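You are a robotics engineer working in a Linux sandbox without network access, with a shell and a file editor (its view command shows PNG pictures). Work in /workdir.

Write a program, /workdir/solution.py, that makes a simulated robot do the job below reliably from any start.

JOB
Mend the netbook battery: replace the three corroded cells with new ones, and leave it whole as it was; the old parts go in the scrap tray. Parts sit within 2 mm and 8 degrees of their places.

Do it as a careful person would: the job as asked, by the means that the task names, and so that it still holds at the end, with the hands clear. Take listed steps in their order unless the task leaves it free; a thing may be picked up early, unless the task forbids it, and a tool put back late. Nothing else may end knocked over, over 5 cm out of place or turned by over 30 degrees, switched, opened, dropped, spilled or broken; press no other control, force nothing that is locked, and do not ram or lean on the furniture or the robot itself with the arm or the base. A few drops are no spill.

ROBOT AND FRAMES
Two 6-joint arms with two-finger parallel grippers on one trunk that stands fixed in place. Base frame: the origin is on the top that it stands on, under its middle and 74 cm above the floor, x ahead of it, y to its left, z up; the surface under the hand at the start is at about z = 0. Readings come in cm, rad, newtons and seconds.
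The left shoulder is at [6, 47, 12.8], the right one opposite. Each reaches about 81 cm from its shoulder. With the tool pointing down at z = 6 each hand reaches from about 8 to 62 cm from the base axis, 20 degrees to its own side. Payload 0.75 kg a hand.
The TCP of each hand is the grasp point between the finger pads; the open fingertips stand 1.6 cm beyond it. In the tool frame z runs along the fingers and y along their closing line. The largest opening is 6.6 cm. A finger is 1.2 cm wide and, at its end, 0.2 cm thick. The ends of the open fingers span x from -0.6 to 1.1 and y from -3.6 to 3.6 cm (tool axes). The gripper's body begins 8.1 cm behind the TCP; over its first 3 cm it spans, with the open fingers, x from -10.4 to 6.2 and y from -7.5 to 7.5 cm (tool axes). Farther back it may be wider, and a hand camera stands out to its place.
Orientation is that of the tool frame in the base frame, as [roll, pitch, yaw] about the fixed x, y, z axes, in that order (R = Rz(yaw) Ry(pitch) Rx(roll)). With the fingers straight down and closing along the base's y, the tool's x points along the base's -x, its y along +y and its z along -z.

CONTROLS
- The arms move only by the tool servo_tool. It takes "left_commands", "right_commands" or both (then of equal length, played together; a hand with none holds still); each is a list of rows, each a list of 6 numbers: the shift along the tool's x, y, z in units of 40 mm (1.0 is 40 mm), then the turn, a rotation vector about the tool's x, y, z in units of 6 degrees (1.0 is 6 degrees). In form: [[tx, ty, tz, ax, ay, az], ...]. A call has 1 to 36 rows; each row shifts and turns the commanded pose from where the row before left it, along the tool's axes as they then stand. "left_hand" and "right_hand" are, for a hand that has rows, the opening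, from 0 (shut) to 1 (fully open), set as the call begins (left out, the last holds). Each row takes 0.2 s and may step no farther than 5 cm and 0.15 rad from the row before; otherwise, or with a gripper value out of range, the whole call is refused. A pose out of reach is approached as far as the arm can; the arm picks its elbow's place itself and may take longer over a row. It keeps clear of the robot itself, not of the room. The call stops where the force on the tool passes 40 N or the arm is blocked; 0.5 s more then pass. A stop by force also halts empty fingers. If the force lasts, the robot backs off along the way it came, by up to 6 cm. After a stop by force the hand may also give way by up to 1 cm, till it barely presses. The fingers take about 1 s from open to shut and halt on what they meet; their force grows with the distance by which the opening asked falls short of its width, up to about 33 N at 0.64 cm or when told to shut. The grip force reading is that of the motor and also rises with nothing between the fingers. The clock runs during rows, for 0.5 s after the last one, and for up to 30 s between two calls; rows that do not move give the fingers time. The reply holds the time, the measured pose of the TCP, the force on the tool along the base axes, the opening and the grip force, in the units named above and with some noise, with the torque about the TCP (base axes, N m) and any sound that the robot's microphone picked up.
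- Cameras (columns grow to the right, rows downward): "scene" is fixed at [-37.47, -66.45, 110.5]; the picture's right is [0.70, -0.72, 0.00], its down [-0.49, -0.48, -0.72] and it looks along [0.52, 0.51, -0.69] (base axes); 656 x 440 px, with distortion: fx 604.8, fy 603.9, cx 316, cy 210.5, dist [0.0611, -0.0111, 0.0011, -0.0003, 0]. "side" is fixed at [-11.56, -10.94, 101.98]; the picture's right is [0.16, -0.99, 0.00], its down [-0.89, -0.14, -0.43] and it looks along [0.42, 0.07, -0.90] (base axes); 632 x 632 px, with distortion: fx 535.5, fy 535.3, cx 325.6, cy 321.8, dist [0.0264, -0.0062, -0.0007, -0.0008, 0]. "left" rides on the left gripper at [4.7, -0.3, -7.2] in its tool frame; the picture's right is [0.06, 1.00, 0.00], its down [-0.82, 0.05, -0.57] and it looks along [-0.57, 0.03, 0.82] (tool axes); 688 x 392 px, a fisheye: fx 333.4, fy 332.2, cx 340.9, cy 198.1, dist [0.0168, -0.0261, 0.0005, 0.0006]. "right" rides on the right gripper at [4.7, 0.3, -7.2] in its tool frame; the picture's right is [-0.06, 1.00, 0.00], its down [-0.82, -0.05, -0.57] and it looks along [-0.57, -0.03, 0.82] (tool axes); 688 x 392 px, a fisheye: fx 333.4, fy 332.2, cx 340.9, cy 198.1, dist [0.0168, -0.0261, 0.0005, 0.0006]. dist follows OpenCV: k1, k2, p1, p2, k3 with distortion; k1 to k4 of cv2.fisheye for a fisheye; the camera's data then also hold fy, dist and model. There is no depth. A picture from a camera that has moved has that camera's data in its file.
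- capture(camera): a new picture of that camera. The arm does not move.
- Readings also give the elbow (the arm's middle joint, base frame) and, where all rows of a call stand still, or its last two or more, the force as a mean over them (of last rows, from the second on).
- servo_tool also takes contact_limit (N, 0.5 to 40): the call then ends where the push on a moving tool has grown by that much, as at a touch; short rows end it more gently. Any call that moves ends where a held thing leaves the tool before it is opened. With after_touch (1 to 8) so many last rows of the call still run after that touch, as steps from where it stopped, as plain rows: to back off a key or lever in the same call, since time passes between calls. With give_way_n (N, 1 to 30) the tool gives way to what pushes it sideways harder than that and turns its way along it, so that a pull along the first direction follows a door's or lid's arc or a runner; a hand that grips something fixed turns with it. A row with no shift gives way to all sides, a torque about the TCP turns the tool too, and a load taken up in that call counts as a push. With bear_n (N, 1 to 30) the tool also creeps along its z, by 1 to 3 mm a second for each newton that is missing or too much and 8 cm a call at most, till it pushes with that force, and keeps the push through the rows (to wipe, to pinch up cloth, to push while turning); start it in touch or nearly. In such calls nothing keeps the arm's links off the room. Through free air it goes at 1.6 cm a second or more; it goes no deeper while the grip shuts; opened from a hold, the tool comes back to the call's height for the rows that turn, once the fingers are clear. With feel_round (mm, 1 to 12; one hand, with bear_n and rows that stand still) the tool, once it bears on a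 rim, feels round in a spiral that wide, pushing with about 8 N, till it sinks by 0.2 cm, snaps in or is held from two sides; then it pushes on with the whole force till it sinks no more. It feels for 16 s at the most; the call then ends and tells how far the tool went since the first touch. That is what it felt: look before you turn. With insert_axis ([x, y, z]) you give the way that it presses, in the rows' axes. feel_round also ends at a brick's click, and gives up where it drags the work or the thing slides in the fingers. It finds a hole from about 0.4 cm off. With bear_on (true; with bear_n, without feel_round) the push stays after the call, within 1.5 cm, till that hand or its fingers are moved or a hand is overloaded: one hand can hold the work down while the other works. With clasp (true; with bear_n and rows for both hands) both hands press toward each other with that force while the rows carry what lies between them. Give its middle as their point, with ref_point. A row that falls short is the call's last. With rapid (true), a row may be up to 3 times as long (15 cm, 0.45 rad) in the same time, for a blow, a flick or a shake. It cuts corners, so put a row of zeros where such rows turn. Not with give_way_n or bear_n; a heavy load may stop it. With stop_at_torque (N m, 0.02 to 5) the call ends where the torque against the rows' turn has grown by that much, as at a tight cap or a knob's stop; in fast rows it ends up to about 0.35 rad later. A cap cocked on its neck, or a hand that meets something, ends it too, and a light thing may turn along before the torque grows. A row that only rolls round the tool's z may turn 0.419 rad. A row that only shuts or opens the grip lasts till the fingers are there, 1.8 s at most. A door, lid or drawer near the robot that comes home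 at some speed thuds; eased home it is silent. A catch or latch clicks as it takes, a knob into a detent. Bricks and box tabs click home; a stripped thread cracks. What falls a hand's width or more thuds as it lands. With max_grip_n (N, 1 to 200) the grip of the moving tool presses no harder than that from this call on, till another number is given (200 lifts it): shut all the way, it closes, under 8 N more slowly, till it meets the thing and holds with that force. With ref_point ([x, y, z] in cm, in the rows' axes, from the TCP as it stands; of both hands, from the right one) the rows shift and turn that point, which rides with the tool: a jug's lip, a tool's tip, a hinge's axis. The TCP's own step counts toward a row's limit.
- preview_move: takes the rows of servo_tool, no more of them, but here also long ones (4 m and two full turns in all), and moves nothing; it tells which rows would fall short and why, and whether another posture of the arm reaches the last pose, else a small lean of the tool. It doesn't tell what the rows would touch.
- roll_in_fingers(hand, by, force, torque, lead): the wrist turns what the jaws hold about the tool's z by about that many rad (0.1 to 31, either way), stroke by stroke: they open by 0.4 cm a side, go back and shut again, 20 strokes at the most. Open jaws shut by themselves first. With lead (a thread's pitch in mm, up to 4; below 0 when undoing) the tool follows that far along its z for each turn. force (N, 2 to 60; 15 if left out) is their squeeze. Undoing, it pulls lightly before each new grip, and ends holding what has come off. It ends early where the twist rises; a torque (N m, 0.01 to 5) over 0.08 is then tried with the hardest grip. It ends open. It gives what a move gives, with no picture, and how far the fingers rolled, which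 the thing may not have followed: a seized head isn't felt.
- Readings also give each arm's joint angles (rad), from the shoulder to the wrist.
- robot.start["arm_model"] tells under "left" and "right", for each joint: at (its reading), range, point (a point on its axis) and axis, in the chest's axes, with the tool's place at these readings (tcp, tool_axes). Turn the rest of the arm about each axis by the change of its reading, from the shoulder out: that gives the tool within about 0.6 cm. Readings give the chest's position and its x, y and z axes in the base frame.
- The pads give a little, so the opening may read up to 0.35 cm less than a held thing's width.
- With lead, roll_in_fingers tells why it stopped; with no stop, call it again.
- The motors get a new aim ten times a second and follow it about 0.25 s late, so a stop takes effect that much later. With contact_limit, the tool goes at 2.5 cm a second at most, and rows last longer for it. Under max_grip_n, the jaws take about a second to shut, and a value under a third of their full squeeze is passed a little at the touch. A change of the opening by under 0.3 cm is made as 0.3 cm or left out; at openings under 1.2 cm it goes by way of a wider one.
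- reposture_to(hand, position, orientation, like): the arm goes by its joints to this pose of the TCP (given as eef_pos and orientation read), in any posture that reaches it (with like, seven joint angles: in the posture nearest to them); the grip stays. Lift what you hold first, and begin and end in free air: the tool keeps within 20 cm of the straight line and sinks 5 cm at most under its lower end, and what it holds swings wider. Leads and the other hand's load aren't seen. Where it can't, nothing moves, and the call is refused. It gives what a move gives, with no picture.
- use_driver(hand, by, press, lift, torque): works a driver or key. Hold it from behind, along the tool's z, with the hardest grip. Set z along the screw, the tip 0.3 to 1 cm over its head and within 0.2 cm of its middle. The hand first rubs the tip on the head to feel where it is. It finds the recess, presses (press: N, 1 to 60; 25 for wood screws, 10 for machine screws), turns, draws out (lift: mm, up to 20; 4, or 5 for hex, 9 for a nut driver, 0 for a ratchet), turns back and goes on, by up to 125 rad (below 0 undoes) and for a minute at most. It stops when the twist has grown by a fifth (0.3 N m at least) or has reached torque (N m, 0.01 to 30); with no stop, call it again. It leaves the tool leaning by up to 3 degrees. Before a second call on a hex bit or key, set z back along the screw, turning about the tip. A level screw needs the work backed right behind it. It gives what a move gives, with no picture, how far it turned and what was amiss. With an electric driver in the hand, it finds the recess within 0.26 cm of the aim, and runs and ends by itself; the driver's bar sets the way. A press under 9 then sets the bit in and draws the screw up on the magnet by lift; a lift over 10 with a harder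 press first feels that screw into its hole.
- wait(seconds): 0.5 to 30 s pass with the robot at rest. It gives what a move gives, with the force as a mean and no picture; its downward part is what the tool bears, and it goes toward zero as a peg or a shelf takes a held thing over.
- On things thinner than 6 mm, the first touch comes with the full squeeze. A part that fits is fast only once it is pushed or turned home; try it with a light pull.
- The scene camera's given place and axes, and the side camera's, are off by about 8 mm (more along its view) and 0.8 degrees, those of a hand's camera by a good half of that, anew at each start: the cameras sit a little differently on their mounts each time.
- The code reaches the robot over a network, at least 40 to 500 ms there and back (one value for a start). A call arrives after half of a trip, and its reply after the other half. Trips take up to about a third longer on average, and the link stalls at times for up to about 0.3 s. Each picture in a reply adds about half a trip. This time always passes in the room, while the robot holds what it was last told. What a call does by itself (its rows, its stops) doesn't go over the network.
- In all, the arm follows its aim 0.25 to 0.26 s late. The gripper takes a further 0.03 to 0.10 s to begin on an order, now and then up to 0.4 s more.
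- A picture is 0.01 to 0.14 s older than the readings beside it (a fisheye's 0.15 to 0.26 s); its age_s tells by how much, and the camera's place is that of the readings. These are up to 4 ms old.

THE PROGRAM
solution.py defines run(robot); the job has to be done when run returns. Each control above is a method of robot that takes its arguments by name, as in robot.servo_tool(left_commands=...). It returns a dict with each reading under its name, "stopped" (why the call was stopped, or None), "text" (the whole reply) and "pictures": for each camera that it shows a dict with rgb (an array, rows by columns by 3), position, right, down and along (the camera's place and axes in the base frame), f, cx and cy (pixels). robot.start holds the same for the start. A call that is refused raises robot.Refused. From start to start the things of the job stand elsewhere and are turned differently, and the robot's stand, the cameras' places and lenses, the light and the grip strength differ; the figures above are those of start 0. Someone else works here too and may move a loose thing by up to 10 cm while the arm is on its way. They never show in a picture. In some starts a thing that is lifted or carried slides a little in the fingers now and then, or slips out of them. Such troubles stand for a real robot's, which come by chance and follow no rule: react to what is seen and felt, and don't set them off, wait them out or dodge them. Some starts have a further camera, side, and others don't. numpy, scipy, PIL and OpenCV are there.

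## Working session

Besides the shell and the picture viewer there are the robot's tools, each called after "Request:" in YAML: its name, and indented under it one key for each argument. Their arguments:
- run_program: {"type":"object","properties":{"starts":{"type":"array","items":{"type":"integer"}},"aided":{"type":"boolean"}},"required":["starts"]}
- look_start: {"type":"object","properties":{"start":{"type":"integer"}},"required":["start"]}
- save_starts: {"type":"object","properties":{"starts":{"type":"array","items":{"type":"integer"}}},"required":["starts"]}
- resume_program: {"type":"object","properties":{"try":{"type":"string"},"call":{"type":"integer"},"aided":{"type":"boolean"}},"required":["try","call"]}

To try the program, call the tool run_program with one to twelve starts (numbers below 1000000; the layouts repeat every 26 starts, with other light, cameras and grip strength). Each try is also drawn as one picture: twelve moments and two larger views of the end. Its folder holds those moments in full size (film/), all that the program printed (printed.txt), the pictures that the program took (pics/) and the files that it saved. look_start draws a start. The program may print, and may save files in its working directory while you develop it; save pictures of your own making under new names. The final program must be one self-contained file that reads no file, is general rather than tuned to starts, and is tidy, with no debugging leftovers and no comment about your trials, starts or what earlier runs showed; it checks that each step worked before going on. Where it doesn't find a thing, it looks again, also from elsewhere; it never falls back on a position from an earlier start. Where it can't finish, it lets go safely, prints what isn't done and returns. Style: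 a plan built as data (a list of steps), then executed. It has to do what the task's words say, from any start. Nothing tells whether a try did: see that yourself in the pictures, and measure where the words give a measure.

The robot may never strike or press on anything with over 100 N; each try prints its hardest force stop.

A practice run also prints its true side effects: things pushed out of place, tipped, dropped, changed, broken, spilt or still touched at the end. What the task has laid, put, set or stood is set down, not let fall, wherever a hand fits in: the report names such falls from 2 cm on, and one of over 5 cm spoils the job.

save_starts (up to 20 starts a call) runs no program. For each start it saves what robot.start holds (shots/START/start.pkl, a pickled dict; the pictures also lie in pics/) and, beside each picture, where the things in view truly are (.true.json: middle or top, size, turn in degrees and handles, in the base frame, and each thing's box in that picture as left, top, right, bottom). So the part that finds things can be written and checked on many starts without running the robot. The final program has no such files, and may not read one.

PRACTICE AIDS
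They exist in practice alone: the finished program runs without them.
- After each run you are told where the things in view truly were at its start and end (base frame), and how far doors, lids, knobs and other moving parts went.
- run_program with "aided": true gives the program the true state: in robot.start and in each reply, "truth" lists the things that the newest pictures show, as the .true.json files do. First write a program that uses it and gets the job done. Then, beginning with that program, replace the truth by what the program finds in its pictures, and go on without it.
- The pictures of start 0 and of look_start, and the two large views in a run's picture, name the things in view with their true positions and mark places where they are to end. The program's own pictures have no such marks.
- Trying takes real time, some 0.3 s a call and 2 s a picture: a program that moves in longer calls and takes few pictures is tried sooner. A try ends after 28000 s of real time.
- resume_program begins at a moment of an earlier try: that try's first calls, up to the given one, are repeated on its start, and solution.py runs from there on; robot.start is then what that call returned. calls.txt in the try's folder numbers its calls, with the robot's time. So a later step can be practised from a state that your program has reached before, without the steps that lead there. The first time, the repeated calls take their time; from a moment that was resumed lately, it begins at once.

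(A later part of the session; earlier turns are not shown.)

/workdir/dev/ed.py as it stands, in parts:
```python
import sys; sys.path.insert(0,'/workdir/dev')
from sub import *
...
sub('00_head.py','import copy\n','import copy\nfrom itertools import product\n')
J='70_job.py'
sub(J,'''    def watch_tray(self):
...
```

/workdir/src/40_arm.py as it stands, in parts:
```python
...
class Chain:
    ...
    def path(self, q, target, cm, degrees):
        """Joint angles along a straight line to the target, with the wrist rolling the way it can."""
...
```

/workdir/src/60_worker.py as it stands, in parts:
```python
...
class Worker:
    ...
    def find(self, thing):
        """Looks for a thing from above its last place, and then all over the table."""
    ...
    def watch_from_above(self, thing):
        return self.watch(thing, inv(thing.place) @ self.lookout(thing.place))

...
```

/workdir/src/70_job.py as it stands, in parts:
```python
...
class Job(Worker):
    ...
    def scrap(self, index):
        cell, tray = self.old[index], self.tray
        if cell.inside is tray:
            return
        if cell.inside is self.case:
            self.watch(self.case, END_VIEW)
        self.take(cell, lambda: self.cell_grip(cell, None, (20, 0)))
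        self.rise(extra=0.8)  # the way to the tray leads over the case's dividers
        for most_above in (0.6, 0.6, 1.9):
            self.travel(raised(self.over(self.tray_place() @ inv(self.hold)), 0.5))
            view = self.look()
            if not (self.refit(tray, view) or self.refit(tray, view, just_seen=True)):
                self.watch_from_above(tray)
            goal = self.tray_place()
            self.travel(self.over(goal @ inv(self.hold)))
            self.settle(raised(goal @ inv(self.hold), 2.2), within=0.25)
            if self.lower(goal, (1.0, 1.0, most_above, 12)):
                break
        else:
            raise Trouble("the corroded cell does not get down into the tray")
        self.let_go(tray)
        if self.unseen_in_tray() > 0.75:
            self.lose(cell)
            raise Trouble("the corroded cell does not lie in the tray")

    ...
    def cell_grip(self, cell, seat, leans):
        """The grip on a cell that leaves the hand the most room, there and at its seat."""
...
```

```bash
cd /workdir; cat src/00_head.py src/10_geometry.py src/25_hand.py src/30_models.py src/50_table.py
```

```text
"""Mends the netbook battery: three corroded cells go to the scrap tray and three new ones take their place.

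The left hand does the work and finds everything with its own camera; the right hand holds the case down while
the lid is pulled off. PLAN, at the end, lists the steps. Lengths are in cm."""

import copy
from itertools import product

import cv2
import numpy as np
from scipy.optimize import least_squares
from scipy.spatial.transform import Rotation

# ---------------------------------------------------------------- geometry

X, Y, Z = np.eye(3)
inv = np.linalg.inv
norm = np.linalg.norm


def turn(axis, degrees):
    return Rotation.from_rotvec(np.radians(degrees) * np.asarray(axis, float)).as_matrix()


def pose(R=np.eye(3), p=(0, 0, 0)):
    T = np.eye(4)
    T[:3, :3], T[:3, 3] = R, p
    return T


def shift(x=0.0, y=0.0, z=0.0):
    return pose(p=(x, y, z))


def flat(x, y, yaw, z=0.0):
    return pose(turn(Z, yaw), (x, y, z))


def from_twist(v):
    return pose(Rotation.from_rotvec(v[3:]).as_matrix(), v[:3])


def to_twist(T):
    return np.r_[T[:3, 3], Rotation.from_matrix(T[:3, :3]).as_rotvec()]


def apply(T, points):
    return np.asarray(points, float) @ T[:3, :3].T + T[:3, 3]


def unit(v):
    return v / (norm(v, axis=-1, keepdims=True) + 1e-12)


def yaw_of(T):
    return np.degrees(np.arctan2(T[1, 0], T[0, 0]))


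def wrap(degrees, period=360.0):
    return (degrees + period / 2) % period - period / 2


def levelled(T):
    return flat(T[0, 3], T[1, 3], yaw_of(T), T[2, 3])


def slope_of(T):
    return np.degrees(np.arcsin(np.clip(T[2, 0], -1, 1)))


def unrolled(T):
    return levelled(T) @ pose(turn(Y, -slope_of(T)))


def raised(T, cm):
    return shift(z=cm) @ T


def apart(A, B):
    return norm(A[:2, 3] - B[:2, 3])


def spread(cm, degrees):
    """Standard deviations of a pose, as a twist."""
    return np.r_[np.broadcast_to(cm, 3), np.radians(np.broadcast_to(degrees, 3))]


# ---------------------------------------------------------------- the hand as its camera sees it

TIP = np.array([0.44, 0.0, 1.45])  # middle of the fingertips, in the tool frame
WRIST = np.array([0.0, 0.0, -20.0])
FINGER_SHAPE = np.array([(-0.1, 0, 1.425), (0.98, -0.14, 1.425), (1.78, 0.97, -2), (2.1, 1.5, -3.5),
                         (2.4, 1.4, -3.9), (2.5, 4.4, -4.3), (2.5, 6, -6), (-1.5, 6, -7), (-1.5, 0, -7),
                         (-1.12, 0, -4.5), (-0.69, 0, -2)])
SHUT_FINGERS = [box((-0.3, 1.2), 0.5, (0.4, 1.5)), box((-0.9, 1.9), 1.3, (-3, 0.4))]


def open_fingers(_eye):
    edges = Edges()
    for side in (-1, 1):
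        tip, top, back, root, knee = (FINGER_SHAPE[[0, 1, 2, 9, 10]] + 3.3 * Y) * (1, side, 1)
        edges += (line(tip, tip + 1.08 * X, -Z, "finger", 0.06) + line(tip, knee, X, "finger", 0.15)
                  + line(knee, root, X, "finger", 0.2) + line(top, back, -X, "finger", 0.15))
    return edges


def fit_mount(view, stated):
    """The camera's true pose in the tool frame, from a picture of the open fingers."""
    found = search_pose(view, inv(stated), open_fingers, {0: (1.4, 0.08), 1: (1.2, 0.08), 2: (1.6, 0.12)})
    fit = fit_pose(view, inv(stated), open_fingers, spread(0.4, 0.4), found)
    return inv(fit.T), fit.share


def finger_mask(view, mount, opening):
    mask = np.zeros(view.raw.shape[:2], np.uint8)
    rim = np.concatenate([np.linspace(a, b, 6)[:-1] for a, b in zip(FINGER_SHAPE, np.roll(FINGER_SHAPE, -1, 0))])
    for side in (-1, 1):
        uv = view.project(apply(inv(mount), (rim + opening / 2 * Y) * (1, side, 1)))
        cv2.fillPoly(mask, [np.rint(uv).astype(np.int32)], 1)
    return cv2.dilate(mask, np.ones((5, 5))) > 0
# ---------------------------------------------------------------- the parts
# Each part's x runs along it, towards the plus end. A cell's origin is its middle, the others' their underside.

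CELL_RADIUS, CAP_RADIUS, CELL_END, CELL_BAND = 0.9, 0.72, 3.25, 2.5
SEAT_X, SEAT_Z, MARK_X, FLOOR_Z = (6.9, 0.0, -6.9), 1.18, 2.28, 0.26
TRAY_FLOOR, CELL_AREA = 0.4, 10.5  # the area is that of a cell's wrapper, seen from above
BOARD_SEAT, LID_SEAT = shift(z=2.1), shift(z=0.9)

CELL_BOXES = [box(3.25, CELL_RADIUS, CELL_RADIUS)]
PLATE, BLOCK = box(7.92, 0.9, (0, 0.15)), box(1.5, 0.705, (0.15, 0.93))
LID_BOXES = [box(11.1, 1.79, (0, 2.45))]
EARS = [box((11 * end, 13.58 * end), 1.275, (0, 0.85)) for end in (-1, 1)]
END_WALLS = [box((10.35 * end, 10.79 * end), 1.52, (0, 1.76)) for end in (-1, 1)]
CASE_BOXES = [box(11.1, 1.795, (0, 0.85))] + EARS + END_WALLS
PACK_BOXES = [box(11.1, 1.79, (0, 3.35))] + EARS
DIVIDERS = [box((x - 0.25, x + 0.25), 0.85, (0, 2.85)) for x in (-3.45, 3.45)]
TRAY_BOXES = [box(5.5, 6.5, (0, 2.4))]
SIDE_WALLS = [box(11.1, (1.0 * side, 1.8 * side), (0, 1.0)) for side in (-1, 1)]


def label(z):
    return rectangle(-6.03, 6.03, -1.317, 1.317, z, "white")


def plus_mark(x, arm=0.495, half=0.147):
    edges, centre = Edges(), np.array([x, 0, FLOOR_Z])
    for u, v in ((X, Y), (-X, Y), (Y, X), (-Y, X)):
        edges += line(centre + arm * u - half * v, centre + arm * u + half * v, -u, "red", 0.1, 0.07)
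        for side in (-v, v):
            edges += line(centre + half * (u + side), centre + arm * u + half * side, -side, "red", 0.1, 0.07)
    return edges


def pole_marks(x, side):
    plus, minus = x + MARK_X * side, x - MARK_X * side
    return plus_mark(plus) + rectangle(minus - 0.507, minus + 0.507, -0.146, 0.146, FLOOR_Z, "white", 0.15, 0.1)


def pack_model(eye):
    return outline(PACK_BOXES, eye, "dark") + label(3.45)


def lid_label(_eye):
    return label(2.55)


def lid_model(eye):
    return outline(LID_BOXES, eye, "dark") + lid_label(eye)


def case_model(contents, poles=()):
    """The open case with these boxes in it; poles says for each seat to which side of it its plus mark lies."""
    contents = contents + DIVIDERS
    marks = sum((pole_marks(x, side) for x, side in zip(SEAT_X, poles)), Edges())
    return lambda eye: (outline(CASE_BOXES, eye, "dark", contents)
                        + unhidden(marks, eye, contents + END_WALLS + SIDE_WALLS))


def tray_model(eye):
    """The straight parts of the rim, where no outer wall shows below them."""
    edges = rectangle(-5.5, 5.5, -6.5, 6.5, 2.4, "red", 0.25, 0.25)
    straight = (np.abs(edges.P[:, :2]) < (4.3, 5.3)).any(1)
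    return edges[straight & (((edges.P - eye) * edges.inward).sum(1) < 0.15 * (eye[2] - 2.4))]


def board_model(eye):
    rings = sum((arc(np.array([x, 0, 0.15]), X, Y, 0.46, "gold", 20) for x in (-3.45, 3.45)), Edges())
    return (unhidden(outline([PLATE], eye, "green") + rings, eye, [BLOCK])
            + outline([BLOCK], eye, "white", step=0.2, end_step=0.12))


def cell_model(wrapper):
    """A cell whose wrapper shows edges of this kind."""

    def model(eye):
        up = unit(eye * (0, 1, 1))
        across = np.cross(up, X)
        limb = np.degrees(np.arccos(min(CELL_RADIUS / norm(eye[1:]), 0.9)))
        near_half, far_half = (20 - limb, limb - 20), (limb + 20, 340 - limb)
        edges = arc(CELL_BAND * X, up, across, CELL_RADIUS, "red", 12, X, near_half)
        edges += arc((0.06 - CELL_END) * X, up, across, CAP_RADIUS if eye[0] < -CELL_END - 1 else CELL_RADIUS - 0.02,
                     wrapper, 12, X, near_half)
        edges += arc((CELL_END - 0.02) * X, up, across, CELL_RADIUS - 0.02, "red", 12, -X,
                     far_half if eye[0] > CELL_END else near_half)
        for angle in np.radians((-limb, limb)):
            out = np.cos(angle) * up + np.sin(angle) * across
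            ends = [x * X + CELL_RADIUS * out for x in (-CELL_END, CELL_BAND, CELL_END)]
            edges += line(ends[0], ends[1], -out, wrapper, 0.2) + line(ends[1], ends[2], -out, "red", 0.15)
        return edges

    return model

# ---------------------------------------------------------------- finding things on the table

GRID = 0.25  # cm per cell of a map
TABLE = np.array([[-4.0, -28.0], [72.0, 72.0]])  # the part of the table that is mapped
LYING = spread((1.0, 1.0, 0.08), (0.4, 0.3, 6))  # how well the pose of a thing on the table is known
COLOURS = ("wood", "dark", "white", "green", "red", "brown", "pale")
BESIDE_SHOULDER = 52.0  # from this y on, pale wood is taken for a wall rather than for glare


def colour_classes(rgb):
    """One layer for each of COLOURS; a pixel may belong to none, and pale is a kind of wood."""
    r, g, b = np.moveaxis(cv2.GaussianBlur(rgb, (0, 0), 0.8) + 1, -1, 0)
    green = (g > 1.16 * r) & (g > 1.1 * b) & (g - r > 10)
    red = (g < 0.5 * r) & (b > 0.55 * g) & (r > 60)
    grey = (b > 0.74 * r) & ~green
    wood = (g > 0.765 * r) & (g < 0.95 * r) & (b > 0.4 * r) & ~grey & (r > 60)
    brown = (g < 0.765 * r) & ~red & ~grey & (r > 40)
    dark = (grey & (g < 100)) | ((r < 45) & ~green)
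    return np.stack([wood, dark, grey & (g >= 100), green, red, brown, wood & (b > 0.67 * r)], -1).astype(np.float32)


def grid_points(area, z):
    x, y = np.meshgrid(*(np.arange(lo, hi, GRID) for lo, hi in area.T), indexing="ij")
    return np.stack([x, y, np.full_like(x, z)], -1)


def top_view(view, area, z):
    """The picture's colour classes laid on a level plane, and how steeply each place is seen."""
    P = apply(inv(view.T), grid_points(area, z))
    uv = view.project(P)
    seen = view.sees(uv) & (P[..., 2] > 0)
    layers = colour_classes(view.rgb)
    maps = np.dstack([cv2.remap(layers[..., i:i + 4], *np.float32(np.moveaxis(uv, -1, 0)), cv2.INTER_LINEAR)
                      for i in (0, 4)])
    return maps * seen[..., None], seen * (view.T[2, 3] - z) / norm(P, axis=-1)


def disc(cm):
    size = int(cm / GRID) // 2 * 2 + 1
    return cv2.getStructuringElement(cv2.MORPH_ELLIPSE, (size, size))


def broad(mask, cm):
    """The parts of a map that are at least this wide."""
    return cv2.morphologyEx(mask.astype(np.uint8), cv2.MORPH_OPEN, disc(cm)) > 0


def patch(x, y, mirror=False):
    """Sample points over a rectangle, with its mirror images in both axes if asked."""
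    lo, hi = box(x, y, 0)[:, :2]
    axes = [np.linspace(a, b, min(int((b - a) / 0.45) + 2, 8)) for a, b in zip(lo, hi)]
    points = np.stack(np.meshgrid(*axes), -1).reshape(-1, 2)
    return np.concatenate([points * flip for flip in ((1, 1), (1, -1), (-1, 1), (-1, -1))])[::3] if mirror else points


class Kind:
    """How one kind of thing looks and is held.

    pattern lists (colours, weight, points) as seen from above on the level pattern_z; its first entry covers the
    middle. rest_z is the origin's height on the table. The fingertips hold it at the height pinch, where it is
    width wide."""

    def __init__(self, name, model, boxes, pattern, pattern_z, period=180, rest_z=0.0, width=0.0, pinch=0.0,
                 least_in_view=0.5):
        self.name, self.model, self.boxes, self.pattern, self.pattern_z = name, model, boxes, pattern, pattern_z
        self.period, self.rest_z, self.width, self.pinch = period, rest_z, width, pinch
        self.least_in_view = least_in_view
        self.half, self.top = np.max(boxes, (0, 1))[:2], np.max(boxes, (0, 1))[2]
        self.spine = np.linspace(-1, 1, 15)[:, None] * (self.half[0] - self.half[1] / 2) * X


def cell_kind(name, wrapper, colours, weight, pinch):
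    around = np.r_[patch((0, 3), (1.7, 2.1), True), patch((4.2, 4.6), (0, 0.5), True)]
    pattern = [(colours, weight, patch((-2.9, 2.1), 0.5)), (["red"], 0.75 - weight, patch((2.7, 3.1), 0.45)),
               (["wood", "dark"], 0.25, around)]
    return Kind(name, cell_model(wrapper), CELL_BOXES, pattern, 1.0, 360, CELL_RADIUS, 1.8, pinch, 0.85)


LABELLED = [(["white"], 0.35, patch(5.4, 1.0)), (["dark"], 0.4, patch((6.7, 10.6), (0.2, 1.3), True)),
            (["wood"], 0.25, patch((0, 10), (4.6, 5.0), True))]
PACK = Kind("battery", pack_model, PACK_BOXES, LABELLED, 3.4, least_in_view=0.4)
LID = Kind("lid", lid_model, LID_BOXES, LABELLED, 2.5, width=3.6, pinch=0.7)
CASE = Kind("case", case_model([]), CASE_BOXES,
            [(["dark", "green", "brown", "red"], 0.25, patch(6, 0.7)),
             (["dark"], 0.25, patch((0, 11), (1.3, 1.6), True)), (["dark"], 0.25, patch((11.4, 13.2), (0, 0.9), True)),
             (["wood"], 0.25, np.r_[patch((0, 12), (3.2, 3.6), True), patch((14.6, 15), (0, 1), True)])], 0.9)
BOARD = Kind("board", board_model, [PLATE, BLOCK],
             [(["white"], 0.3, patch(0.9, 0.3)), (["green"], 0.45, patch((2.3, 7.5), (0.1, 0.6), True)),
              (["wood"], 0.25, patch((0, 7), (1.7, 2.1), True))], 0.5, width=1.41, pinch=0.48)
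NEW_CELL = cell_kind("new cell", "green", ["green"], 0.5, -0.38)
OLD_CELL = cell_kind("corroded cell", "spotted", ["brown", "white"], 0.3, -0.46)
TRAY = Kind("scrap tray", tray_model, TRAY_BOXES,
            [(["red", "brown", "white", "dark"], 0.1, patch(3, 4)),
             (["red"], 0.55, np.r_[patch((4.7, 5.1), (0, 5.2), True), patch((0, 4.2), (5.7, 6.1), True)]),
             (["wood"], 0.35, np.r_[patch((6.3, 6.7), (0, 5.2), True), patch((0, 4.2), (7.3, 7.7), True)])], 2.0)


def pattern_matches(view, kind, area, most=5):
    """Poses on the table where the picture's colours suit this kind of thing, the best first."""
    layers, steep = top_view(view, area, kind.pattern_z)
    seen = steep > 0.3
    maps = [layers[..., [COLOURS.index(c) for c in colours]].sum(-1) * seen for colours, _, _ in kind.pattern]
    backdrop = broad(layers[..., 1:3].sum(-1) > 0.5, 9)
    key = cv2.dilate(np.uint8((maps[0] > 0.5) & ~backdrop), disc(0.8)) > 0
    centres = np.argwhere(key[::2, ::2]) * 2
    yaws = np.arange(0, kind.period, 5.0)
    score = np.zeros((len(yaws), len(centres)))
    pad = int(16 / GRID)
    for (_, weight, points), match in zip(kind.pattern, maps):
        votes = np.pad(2 * match - seen, pad).astype(np.float32)
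        stride = (votes.shape[1], 1)
        for row, yaw in zip(score, yaws):
            offsets = np.rint(points @ turn(Z, yaw)[:2, :2].T / GRID).astype(int) @ stride
            row += weight * votes.ravel()[((centres + pad) @ stride)[:, None] + offsets].mean(1)
    found = []
    while len(centres) and len(found) < most and score.max() > 0.35:
        i, j = np.unravel_index(score.argmax(), score.shape)
        found.append(flat(*(area[0] + centres[j] * GRID), yaws[i], kind.rest_z))
        local = (centres - centres[j]) * GRID @ turn(Z, yaws[i])[:2, :2]
        score[:, (np.abs(local) < kind.boxes[0][1, :2] + 0.4).all(1)] = 0
    return found


def fit_near(view, model, place, sd, search=(0.8, 0.8, 0, 6)):
    """Fits a model round a place in the base frame; search gives the range in x, y, z and yaw."""
    prior = inv(view.T) @ place
    fine = max(0.05, 0.006 * norm(prior[:3, 3]))
    ranges = {0: (search[0], 2 * fine), 1: (search[1], fine), 2: (search[2], 0.7), 5: (np.radians(search[3]), 0.015)}
    fit = fit_pose(view, prior, model, sd, search_pose(view, prior, model, ranges))
    fit.place = view.T @ fit.T
    return fit


def sound(fit, within=0.15, count=30):
    return fit.share > 0.6 and fit.count > count and fit.sd[:2].max() < within


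def sightings(view, kind, model=None, rough=False):
    """Fits of all things of a kind in this picture; rough allows for an uncalibrated arm or a thing that lies high."""
    sd, search = (spread(1.5, 4), (1.6, 1.0, 2.8, 5)) if rough else (LYING, (0.9, 0.8, 0, 7))
    model = model or kind.model
    fits = [fit_near(view, model, T, sd, search) for T in pattern_matches(view, kind, TABLE)]
    fits = [fit_near(view, model, fit.place, sd, search) if rough and 0.3 < fit.share < 0.8 else fit for fit in fits]
    return [fit for fit in fits if sound(fit, 0.3) and fit.in_view > kind.least_in_view]


def face(fit, place):
    """Turns the fit of a thing whose ends look alike so that it points the way of this place."""
    if fit.place[:3, 0] @ place[:3, 0] < 0:
        flip = np.diag([-1.0, -1.0, 1.0, -1.0, -1.0, 1.0])
        fit.T, fit.place, fit.cov = fit.T @ flat(0, 0, 180), fit.place @ flat(0, 0, 180), flip @ fit.cov @ flip
    return fit


def distance_map(mask):
    """How far each place is from the mask; negative inside it."""
    outside, inside = (cv2.distanceTransform(np.uint8(m), cv2.DIST_L2, 5) for m in (~mask, mask))
    return (outside - inside) * GRID


def map_values(values, points):
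    ij = np.clip(np.rint((points[..., :2] - TABLE[0]) / GRID).astype(int), 0, np.array(values.shape) - 1)
    return values[ij[..., 0], ij[..., 1]]


def box_gap(place, half, points):
    """How far points lie beside a rectangle of these half sizes."""
    return norm(np.maximum(np.abs(apply(inv(place), points)[..., :2]) - half, 0), axis=-1)


class Table:
    """Where the table is bare, and how far each place is from the walls, the leaflet and other tall things."""

    def __init__(self, views=()):
        self.points = grid_points(TABLE, 0.0)
        wood, low = np.zeros((2,) + self.points.shape[:2], bool)
        for view in views:
            layers, steep = top_view(view, TABLE, 0.0)
            wall = layers[..., 6] * (self.points[..., 1] > BESIDE_SHOULDER)
            wood |= broad((layers[..., 0] - wall > 0.6) & (steep > 0.45), 1.0)
            low |= broad((layers[..., 4:6].sum(-1) > 0.5) & (steep > 0.45), 2.5)
        labels = cv2.connectedComponents(np.uint8(wood))[1]
        self.bare = wood & (labels == np.bincount(labels.ravel(), wood.ravel()).argmax())
        self.from_tall = distance_map(broad(~self.bare & ~low, 7.5))

    def room_for(self, thing, things):
        """How far each place is from all that is not bare table, this one of the things left aside."""
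        taken = ~self.bare
        for other in things:
            if other is not thing:
                taken |= box_gap(other.place, other.kind.half, self.points) == 0
        return distance_map(taken)

    def free_places(self, thing, things):
        """Places where a long thing could lie with room for the fingers, the nearest and roomiest first."""
        room = self.room_for(thing, things)
        centres = self.points[::4, ::4].reshape(-1, 3)
        found = []
        for angle in (0, -20, 20, -45, 45, -70, 70, 90):
            yaw = yaw_of(thing.place) + angle
            spines = centres[:, None] + apply(flat(0, 0, yaw), thing.kind.spine)
            gap = map_values(room, spines).min(1) - thing.kind.half[1]
            cost = 0.2 * norm(centres - thing.place[:3, 3], axis=1) + 0.03 * abs(angle) - 6 * np.minimum(gap, 3.2)
            found += [(cost[i], *centres[i, :2], yaw) for i in np.flatnonzero(gap > 1.2)]
        return (flat(x, y, yaw, thing.kind.rest_z) for _, x, y, yaw in sorted(found)[:1500])
```

```bash
cd /workdir; cp -r src dev/src_056; python3 - <<'E'
import sys
sys.path.insert(0,'/workdir/dev'); from sub import *
sub('70_job.py','''just_seen=True)):
                self.watch_from_above(tray)
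''','''just_seen=True)):
                self.find(tray)
''')
sub('70_job.py','''self.cell_grip(cell, None, (20, 0)))''','''self.cell_grip(cell, None, (20, 0) if cell.inside else (20, 0, 28, -28)))''')
E
awk 'length>120' src/*.py; dev/mk.sh; cat dev/sum.sh; cat src/40_arm.py
```

```text
#!/bin/bash
# usage: sum.sh 029  -> anomalies in each run
cd /workdir; for d in runs/$1_*; do r=${d#runs/}; echo "== $r unseen: $(grep unseen $d/notes.txt | awk '{printf "%s ",$3}')"; dev/n.sh $r | grep -E "hangs.*sh (0?\.[89]|1)|DRAWN|NUDGED|DROP|TROUBLE|STOP|FAIL|recognise.*True|lower False" | sed -E "s/ sd \[[^]]*\]//; s/ p-?0?\.0\)/)/; s/ d \[.*//" | grep -v "scrap tray FAIL.*sh \(1\|.9\)" | cut -c1-${2:-150}; done
# ---------------------------------------------------------------- arms

JOINTS = [0, 1, 3, 4, 5, 6]  # the third entry of a joint list is not a joint on these arms
DOWN = np.diag([-1.0, 1.0, -1.0])
FULL_OPENING = 6.6
UPPER_ARM, WALL_GAP = 30.0, 7.8  # its length, and how far its top may swing out beside the shoulder
WRIST_REACH = 59.8  # from the shoulder, with the elbow all but straight
STIFFNESS = np.array([65.0, 260.0, 230.0, 18.0, 55.0, 15.0])  # N m per rad


class Trouble(Exception):
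    """A step did not work."""


def grasp(point, yaw=0.0, lean=0.0, spin=0.0):
    """The tool pose that has the fingertips' middle at this point and the wrist leaning towards yaw.

    The camera stands out towards yaw + 180 degrees, unless spin turns the tool about its own axis."""
    R = turn(Z, yaw) @ turn(Y, lean) @ turn(Z, spin) @ DOWN
    return pose(R, np.asarray(point, float) - R @ TIP)


class Chain:
    """An arm's kinematics."""

    def __init__(self, model, chest):
        self.zero, self.range, points, axes = (np.array(model[k], float)[JOINTS]
                                               for k in ("at", "range", "point", "axis"))
        self.points, self.axes = points + chest, unit(axes)
        self.tool = pose(Rotation.from_matrix(np.transpose(model["tool_axes"])).as_matrix(), model["tcp"] + chest)
        self.shoulder = self.points[1]
        self.roll_sign = np.sign(self.axes[5] @ self.tool[:3, 2])

    def forward(self, q):
        """The tool's pose, the Jacobian, and a point on each joint's axis."""
        turns = Rotation.from_rotvec(self.axes * (q - self.zero)[:, None]).as_matrix()
        T, axes, points = np.eye(4), [], []
        for R, axis, point in zip(turns, self.axes, self.points):
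            axes.append(T[:3, :3] @ axis)
            points.append(apply(T, point))
            T = T @ pose(R, point - R @ point)
        T = T @ self.tool
        return T, np.vstack([np.cross(axes, T[:3, 3] - points).T, np.transpose(axes)]), np.array(points)

    def corrected(self, errors):
        """This chain with an offset in each joint and a twist at the tool."""
        chain = copy.copy(self)
        chain.zero, chain.tool = self.zero - errors[:6], self.tool @ from_twist(errors[6:12])
        return chain

    def solve(self, target, q=None):
        """Joint angles for a tool pose, near q or else with the elbow up; None if there are none."""
        fresh = q is None
        if fresh:
            out = target[:3, 3] - 20 * target[:3, 2] - self.shoulder
            q = np.array([self.axes[0, 2] * np.arctan2(out[1], out[0]), 0.2, 1.7, 0.0, 1.2, 0.0])
            q[5] = self.roll_sign * np.radians(yaw_of(inv(self.forward(q)[0]) @ target))
        for _ in range(30):
            T, J, _ = self.forward(q)
            error = np.r_[target[:3, 3] - T[:3, 3], Rotation.from_matrix(target[:3, :3] @ T[:3, :3].T).as_rotvec()]
            if np.abs(error).max() < 1e-4:
                return np.r_[q[:5], wrap(q[5], 2 * np.pi)] if fresh else q
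            step = np.linalg.lstsq(J, error, rcond=None)[0]
            q = q + step / max(1.0, np.abs(step).max() / 0.4)
        return None

    def room(self, q):
        """How far these angles stay from the joints' ends, a stretched elbow, a straight wrist and the side wall."""
        if q is None:
            return -np.inf
        swing = UPPER_ARM * np.sin(q[1]) * np.sin(self.axes[0, 2] * q[0]) * np.sign(self.shoulder[1])
        return min((q - self.range[:, 0]).min(), (self.range[:, 1] - q).min(), q[2] - 0.3, q[4] - 0.15,
                   (WALL_GAP - swing) / 8)

    def path(self, q, target, cm, degrees):
        """Joint angles along a straight line to the target, with the wrist rolling the way it can."""
        end = self.solve(target)
        if self.room(end) < 0.01:
            raise Trouble("a pose is out of reach")
        first, last = (self.forward(np.r_[a[:5], 0.0])[0] for a in (q, end))
        start = self.forward(q)[0]
        swing = Rotation.from_matrix(first[:3, :3].T @ last[:3, :3]).as_rotvec()
        roll = self.roll_sign * (end[5] - q[5])
        angle = np.degrees(norm(swing + roll * Z))
        count = int(max(norm(target[:3, 3] - start[:3, 3]) / cm, angle / degrees)) + 1
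        path = []
        for t in np.arange(1, count + 1) / count:
            R = first[:3, :3] @ Rotation.from_rotvec(t * swing).as_matrix()
            R = R @ turn(Z, np.degrees(self.roll_sign * q[5] + t * roll))
            q_next = self.solve(pose(R, (1 - t) * start[:3, 3] + t * target[:3, 3]), path[-1] if path else q)
            if q_next is None:
                raise Trouble("the way to a pose is out of reach")
            path.append(q_next)
        return path


class Arm:
    """One arm and its camera.

    motors is the chain as the readings give it, body the chain as it truly is. A running estimate of
    each joint's sag and friction lets a move land on its target."""

    def __init__(self, robot, readings, sounds, side):
        self.robot, self.readings, self.sounds, self.side = robot, readings, sounds, side
        self.motors = self.body = Chain(readings["arm_model"][side], np.array(readings["chest position"]))
        self.aim = self.read_pose
        self.lag = np.c_[np.zeros(6), [2, 12, 9, 3, 4, 3]] * 1e-3
        self.lag_cov = np.tile(np.diag([6e-3, 1.5e-3]) ** 2, (6, 1, 1))
        view = View(readings["pictures"][side])
        self.gain = view.balance()
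        self.stated_mount = self.mount = inv(self.read_pose) @ view.T
        self.mount_readings, self.stops, self.other = [], [], None

    def reading(self, name):
        return np.array(self.readings[f"{self.side}_{name}"], float)

    @property
    def read_pose(self):
        return pose(Rotation.from_euler("xyz", self.reading("orientation")).as_matrix(), self.reading("eef_pos"))

    def angles(self, read_pose):
        q = self.reading("joint angles")[JOINTS]
        solved = self.motors.solve(read_pose, q)
        return q if solved is None else solved

    @property
    def q(self):
        return self.angles(self.read_pose)

    @property
    def pose(self):
        return self.body.forward(self.q)[0]

    @property
    def opening(self):
        return float(self.reading("opening"))

    def listen(self, reply):
        self.sounds += [text for text in reply.get("text", "").splitlines() if text.startswith("heard")]
        return reply

    def reaches(self, *targets, margin=0.08):
        return all(self.body.room(self.body.solve(target)) > margin for target in targets)

    def play(self, aims, opening=None, **options):
        """Leads the commanded pose through these poses; tells whether all rows were played."""
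        if opening is not None:
            options[self.side + "_hand"] = float(np.clip(opening / FULL_OPENING, 0, 1))
        rows = []
        for aim in aims:
            twist = to_twist(inv(self.aim) @ aim)
            parts = int(max(norm(twist[:3]) / 4.8, norm(twist[3:]) / 0.145)) + 1
            for i in range(parts):
                back = Rotation.from_rotvec(-twist[3:] * i / parts)
                row = np.r_[back.apply(twist[:3]) / 4, np.degrees(twist[3:]) / 6] / parts
                rows.append(np.round(row, 7).tolist())
            self.aim = aim
        for i in range(0, len(rows), 36):
            try:
                reply = self.robot.servo_tool(**{self.side + "_commands": rows[i:i + 36]}, **options)
            except self.robot.Refused as refusal:
                self.aim = self.read_pose
                raise Trouble(f"a move was refused: {refusal}")
            self.readings.update(self.listen(reply))
            if reply["stopped"]:
                self.other.aim = self.other.read_pose  # a stop lets both hands go slack
            if reply["stopped"] or "out of reach" in reply["text"]:
                self.stops.append(self.pose)
                self.aim = self.read_pose
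                return False
        return True

    def move(self, *targets, cm=3.0, degrees=7.0, rest=2, free=True, **options):
        """Moves along straight lines through the targets; free says that nothing is touched on the way."""
        path, aims, sense = [self.q], [], np.zeros(6)
        for target in targets:
            path += self.body.path(path[-1], target, cm, degrees)
        for before, q in zip(path, path[1:]):
            sense = np.clip(sense + (q - before) / 0.002, -1, 1)
            aimed = q + self.lag[:, 0] + sense * self.lag[:, 1]
            aims.append(self.motors.forward(aimed)[0])
        whole = self.play(aims + aims[-1:] * rest, **options)
        if whole and free:
            self.learn(aimed - self.q, sense, min(norm(path[-1] - path[0]), 1.0))
        return whole

    def settle(self, target, within=0.15, **options):
        """Moves to a target near by, and once or twice more if it lands off it."""
        for _ in range(3):
            if not self.move(target, cm=1.0, **options):
                return False
            if norm(self.error(target)[:3]) < within:
                break
        return True

    def line_up(self, target, point):
        """Turns the wrist till the shoulder alone can lower a point on the tool on to its place at the target.

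        The joints stick and slip, so a small correction is made as a hop away and back."""
        hopped = np.zeros(3, bool)
        for _ in range(10):
            q, aimed = self.q, self.angles(self.aim)
            T, J, _ = self.body.forward(q)
            J[:3] += np.cross(J[3:].T, T[:3, :3] @ point).T
            step = np.linalg.solve(J[np.ix_([0, 1, 2, 5], [1, 3, 4, 5])], self.error(target, point)[[0, 1, 2, 5]])[1:]
            off = np.abs(step) > (0.002, 0.002, 0.005)
            if not off.any():
                break
            first = q[3:] + step + self.lag[3:, 0] - 0.5 * self.lag[3:, 1]
            aimed[3:] = np.where(off, np.where(hopped, aimed[3:] + 0.7 * step, first), aimed[3:])
            hopped |= off
            away = aimed + 0.02 * np.r_[0, 0, 0, off]
            if not self.play([self.motors.forward(a)[0] for a in (away, away, aimed, aimed)]):
                return False
        return True

    def sink(self, z):
        """Lowers the TCP to this height on the shoulder alone; the other joints stay stuck and keep it in line."""
        q, aimed = self.q, self.angles(self.aim)
        T, J, _ = self.body.forward(q)
        step = (z - T[2, 3]) / J[2, 1]
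        change = (q[1] + step + self.lag[1, 0] + np.sign(step) * self.lag[1, 1] - aimed[1]) * np.eye(6)[1]
        return self.play([self.motors.forward(aimed + t * change)[0] for t in (0.25, 0.5, 0.75, 1, 1)])

    def error(self, target, point=TIP):
        """The shift of a point on the tool, and the turn, that are missing to the target."""
        T = self.pose
        return np.r_[apply(target, point) - apply(T, point), to_twist(target @ inv(T))[3:]]

    def learn(self, lag, sense, travel):
        for j in range(6):
            cov = self.lag_cov[j] + np.diag([0.7e-3 + 8e-3 * travel, 0.5e-3 * travel]) ** 2
            h = np.array([1.0, sense[j]])
            noise = 2.5e-3 + (1 - abs(sense[j])) * self.lag[j, 1]
            gain = cov @ h / (h @ cov @ h + noise ** 2)
            self.lag[j] += gain * np.clip(lag[j] - h @ self.lag[j], -0.02, 0.02)
            self.lag[j, 1] = np.clip(self.lag[j, 1], 1e-3, 25e-3)
            self.lag_cov[j] = cov - np.outer(gain, h @ cov)

    def push(self, force, rows=2):
        """Shifts the commanded pose by what makes the soft joints push with that much more force."""
        q = self.q
        step = self.body.forward(q)[1][:3].T @ force / 100 / STIFFNESS
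        aimed = self.angles(self.aim)
        return self.play([self.motors.forward(aimed + step * (i + 1) / rows)[0] for i in range(rows)])

    def grip(self, opening, rows=1, **options):
        self.play([self.aim] * rows, opening, **options)
        return self.opening

    def look(self):
        view = View(self.listen(self.robot.capture(camera=self.side))["pictures"][self.side])
        # The arm may have crept on since its last reading; the camera's stated pose tells where to.
        self.mount_readings.append(to_twist(inv(self.read_pose @ self.stated_mount) @ view.T))
        usual = self.stated_mount @ from_twist(np.median(self.mount_readings, axis=0))
        view.q, view.opening = self.angles(view.T @ inv(usual)), self.opening
        self.place(view)
        self.gain = view.balance(self.gain)
        return view

    def place(self, view):
        """Gives a picture the camera's pose, and the fingers' outline, as they are now known."""
        view.tool = self.body.forward(view.q)[0]
        view.T = view.tool @ self.mount
        view.hidden = finger_mask(view, self.mount, view.opening)

    def fit_camera(self, views):
        """Finds how the camera sits on the hand from the clearest of these pictures of the open fingers."""
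        for view in views:
            view.hidden = np.zeros_like(view.hidden)
        mount, share = max((fit_mount(view, self.stated_mount) for view in views), key=lambda fit: fit[1])
        if share < 0.6:
            raise Trouble(f"the {self.side} camera does not show its fingers")
        self.mount = mount
        for view in views:
            self.place(view)

    def calibrate(self, sightings, place, known):
        """Finds the arm's errors from (view, fit) pairs of one thing that lies flat at about this place.

        Returns the thing's place and how badly the pairs agree, in standard deviations."""
        scale = np.r_[np.radians([1, 1, 1, 3, 3, 3]), spread(0.1, 0.3), np.array([1, 1, 2]) * (0.1 if known else 5)]
        weights = [np.linalg.cholesky(inv(fit.cov + np.diag(spread(0.03, 0.08) ** 2))).T for _, fit in sightings]

        def misfit(x):
            body, back = self.motors.corrected(x * scale), inv(place @ flat(*(x * scale)[12:]))
            return np.concatenate([x] + [w @ to_twist(back @ body.forward(view.q)[0] @ self.mount @ fit.T)
                                         for w, (view, fit) in zip(weights, sightings)])

        x = least_squares(misfit, np.zeros(15)).x
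        self.body = self.motors.corrected(x * scale)
        return place @ flat(*(x * scale)[12:]), np.sqrt(np.mean(misfit(x)[15:] ** 2))
```

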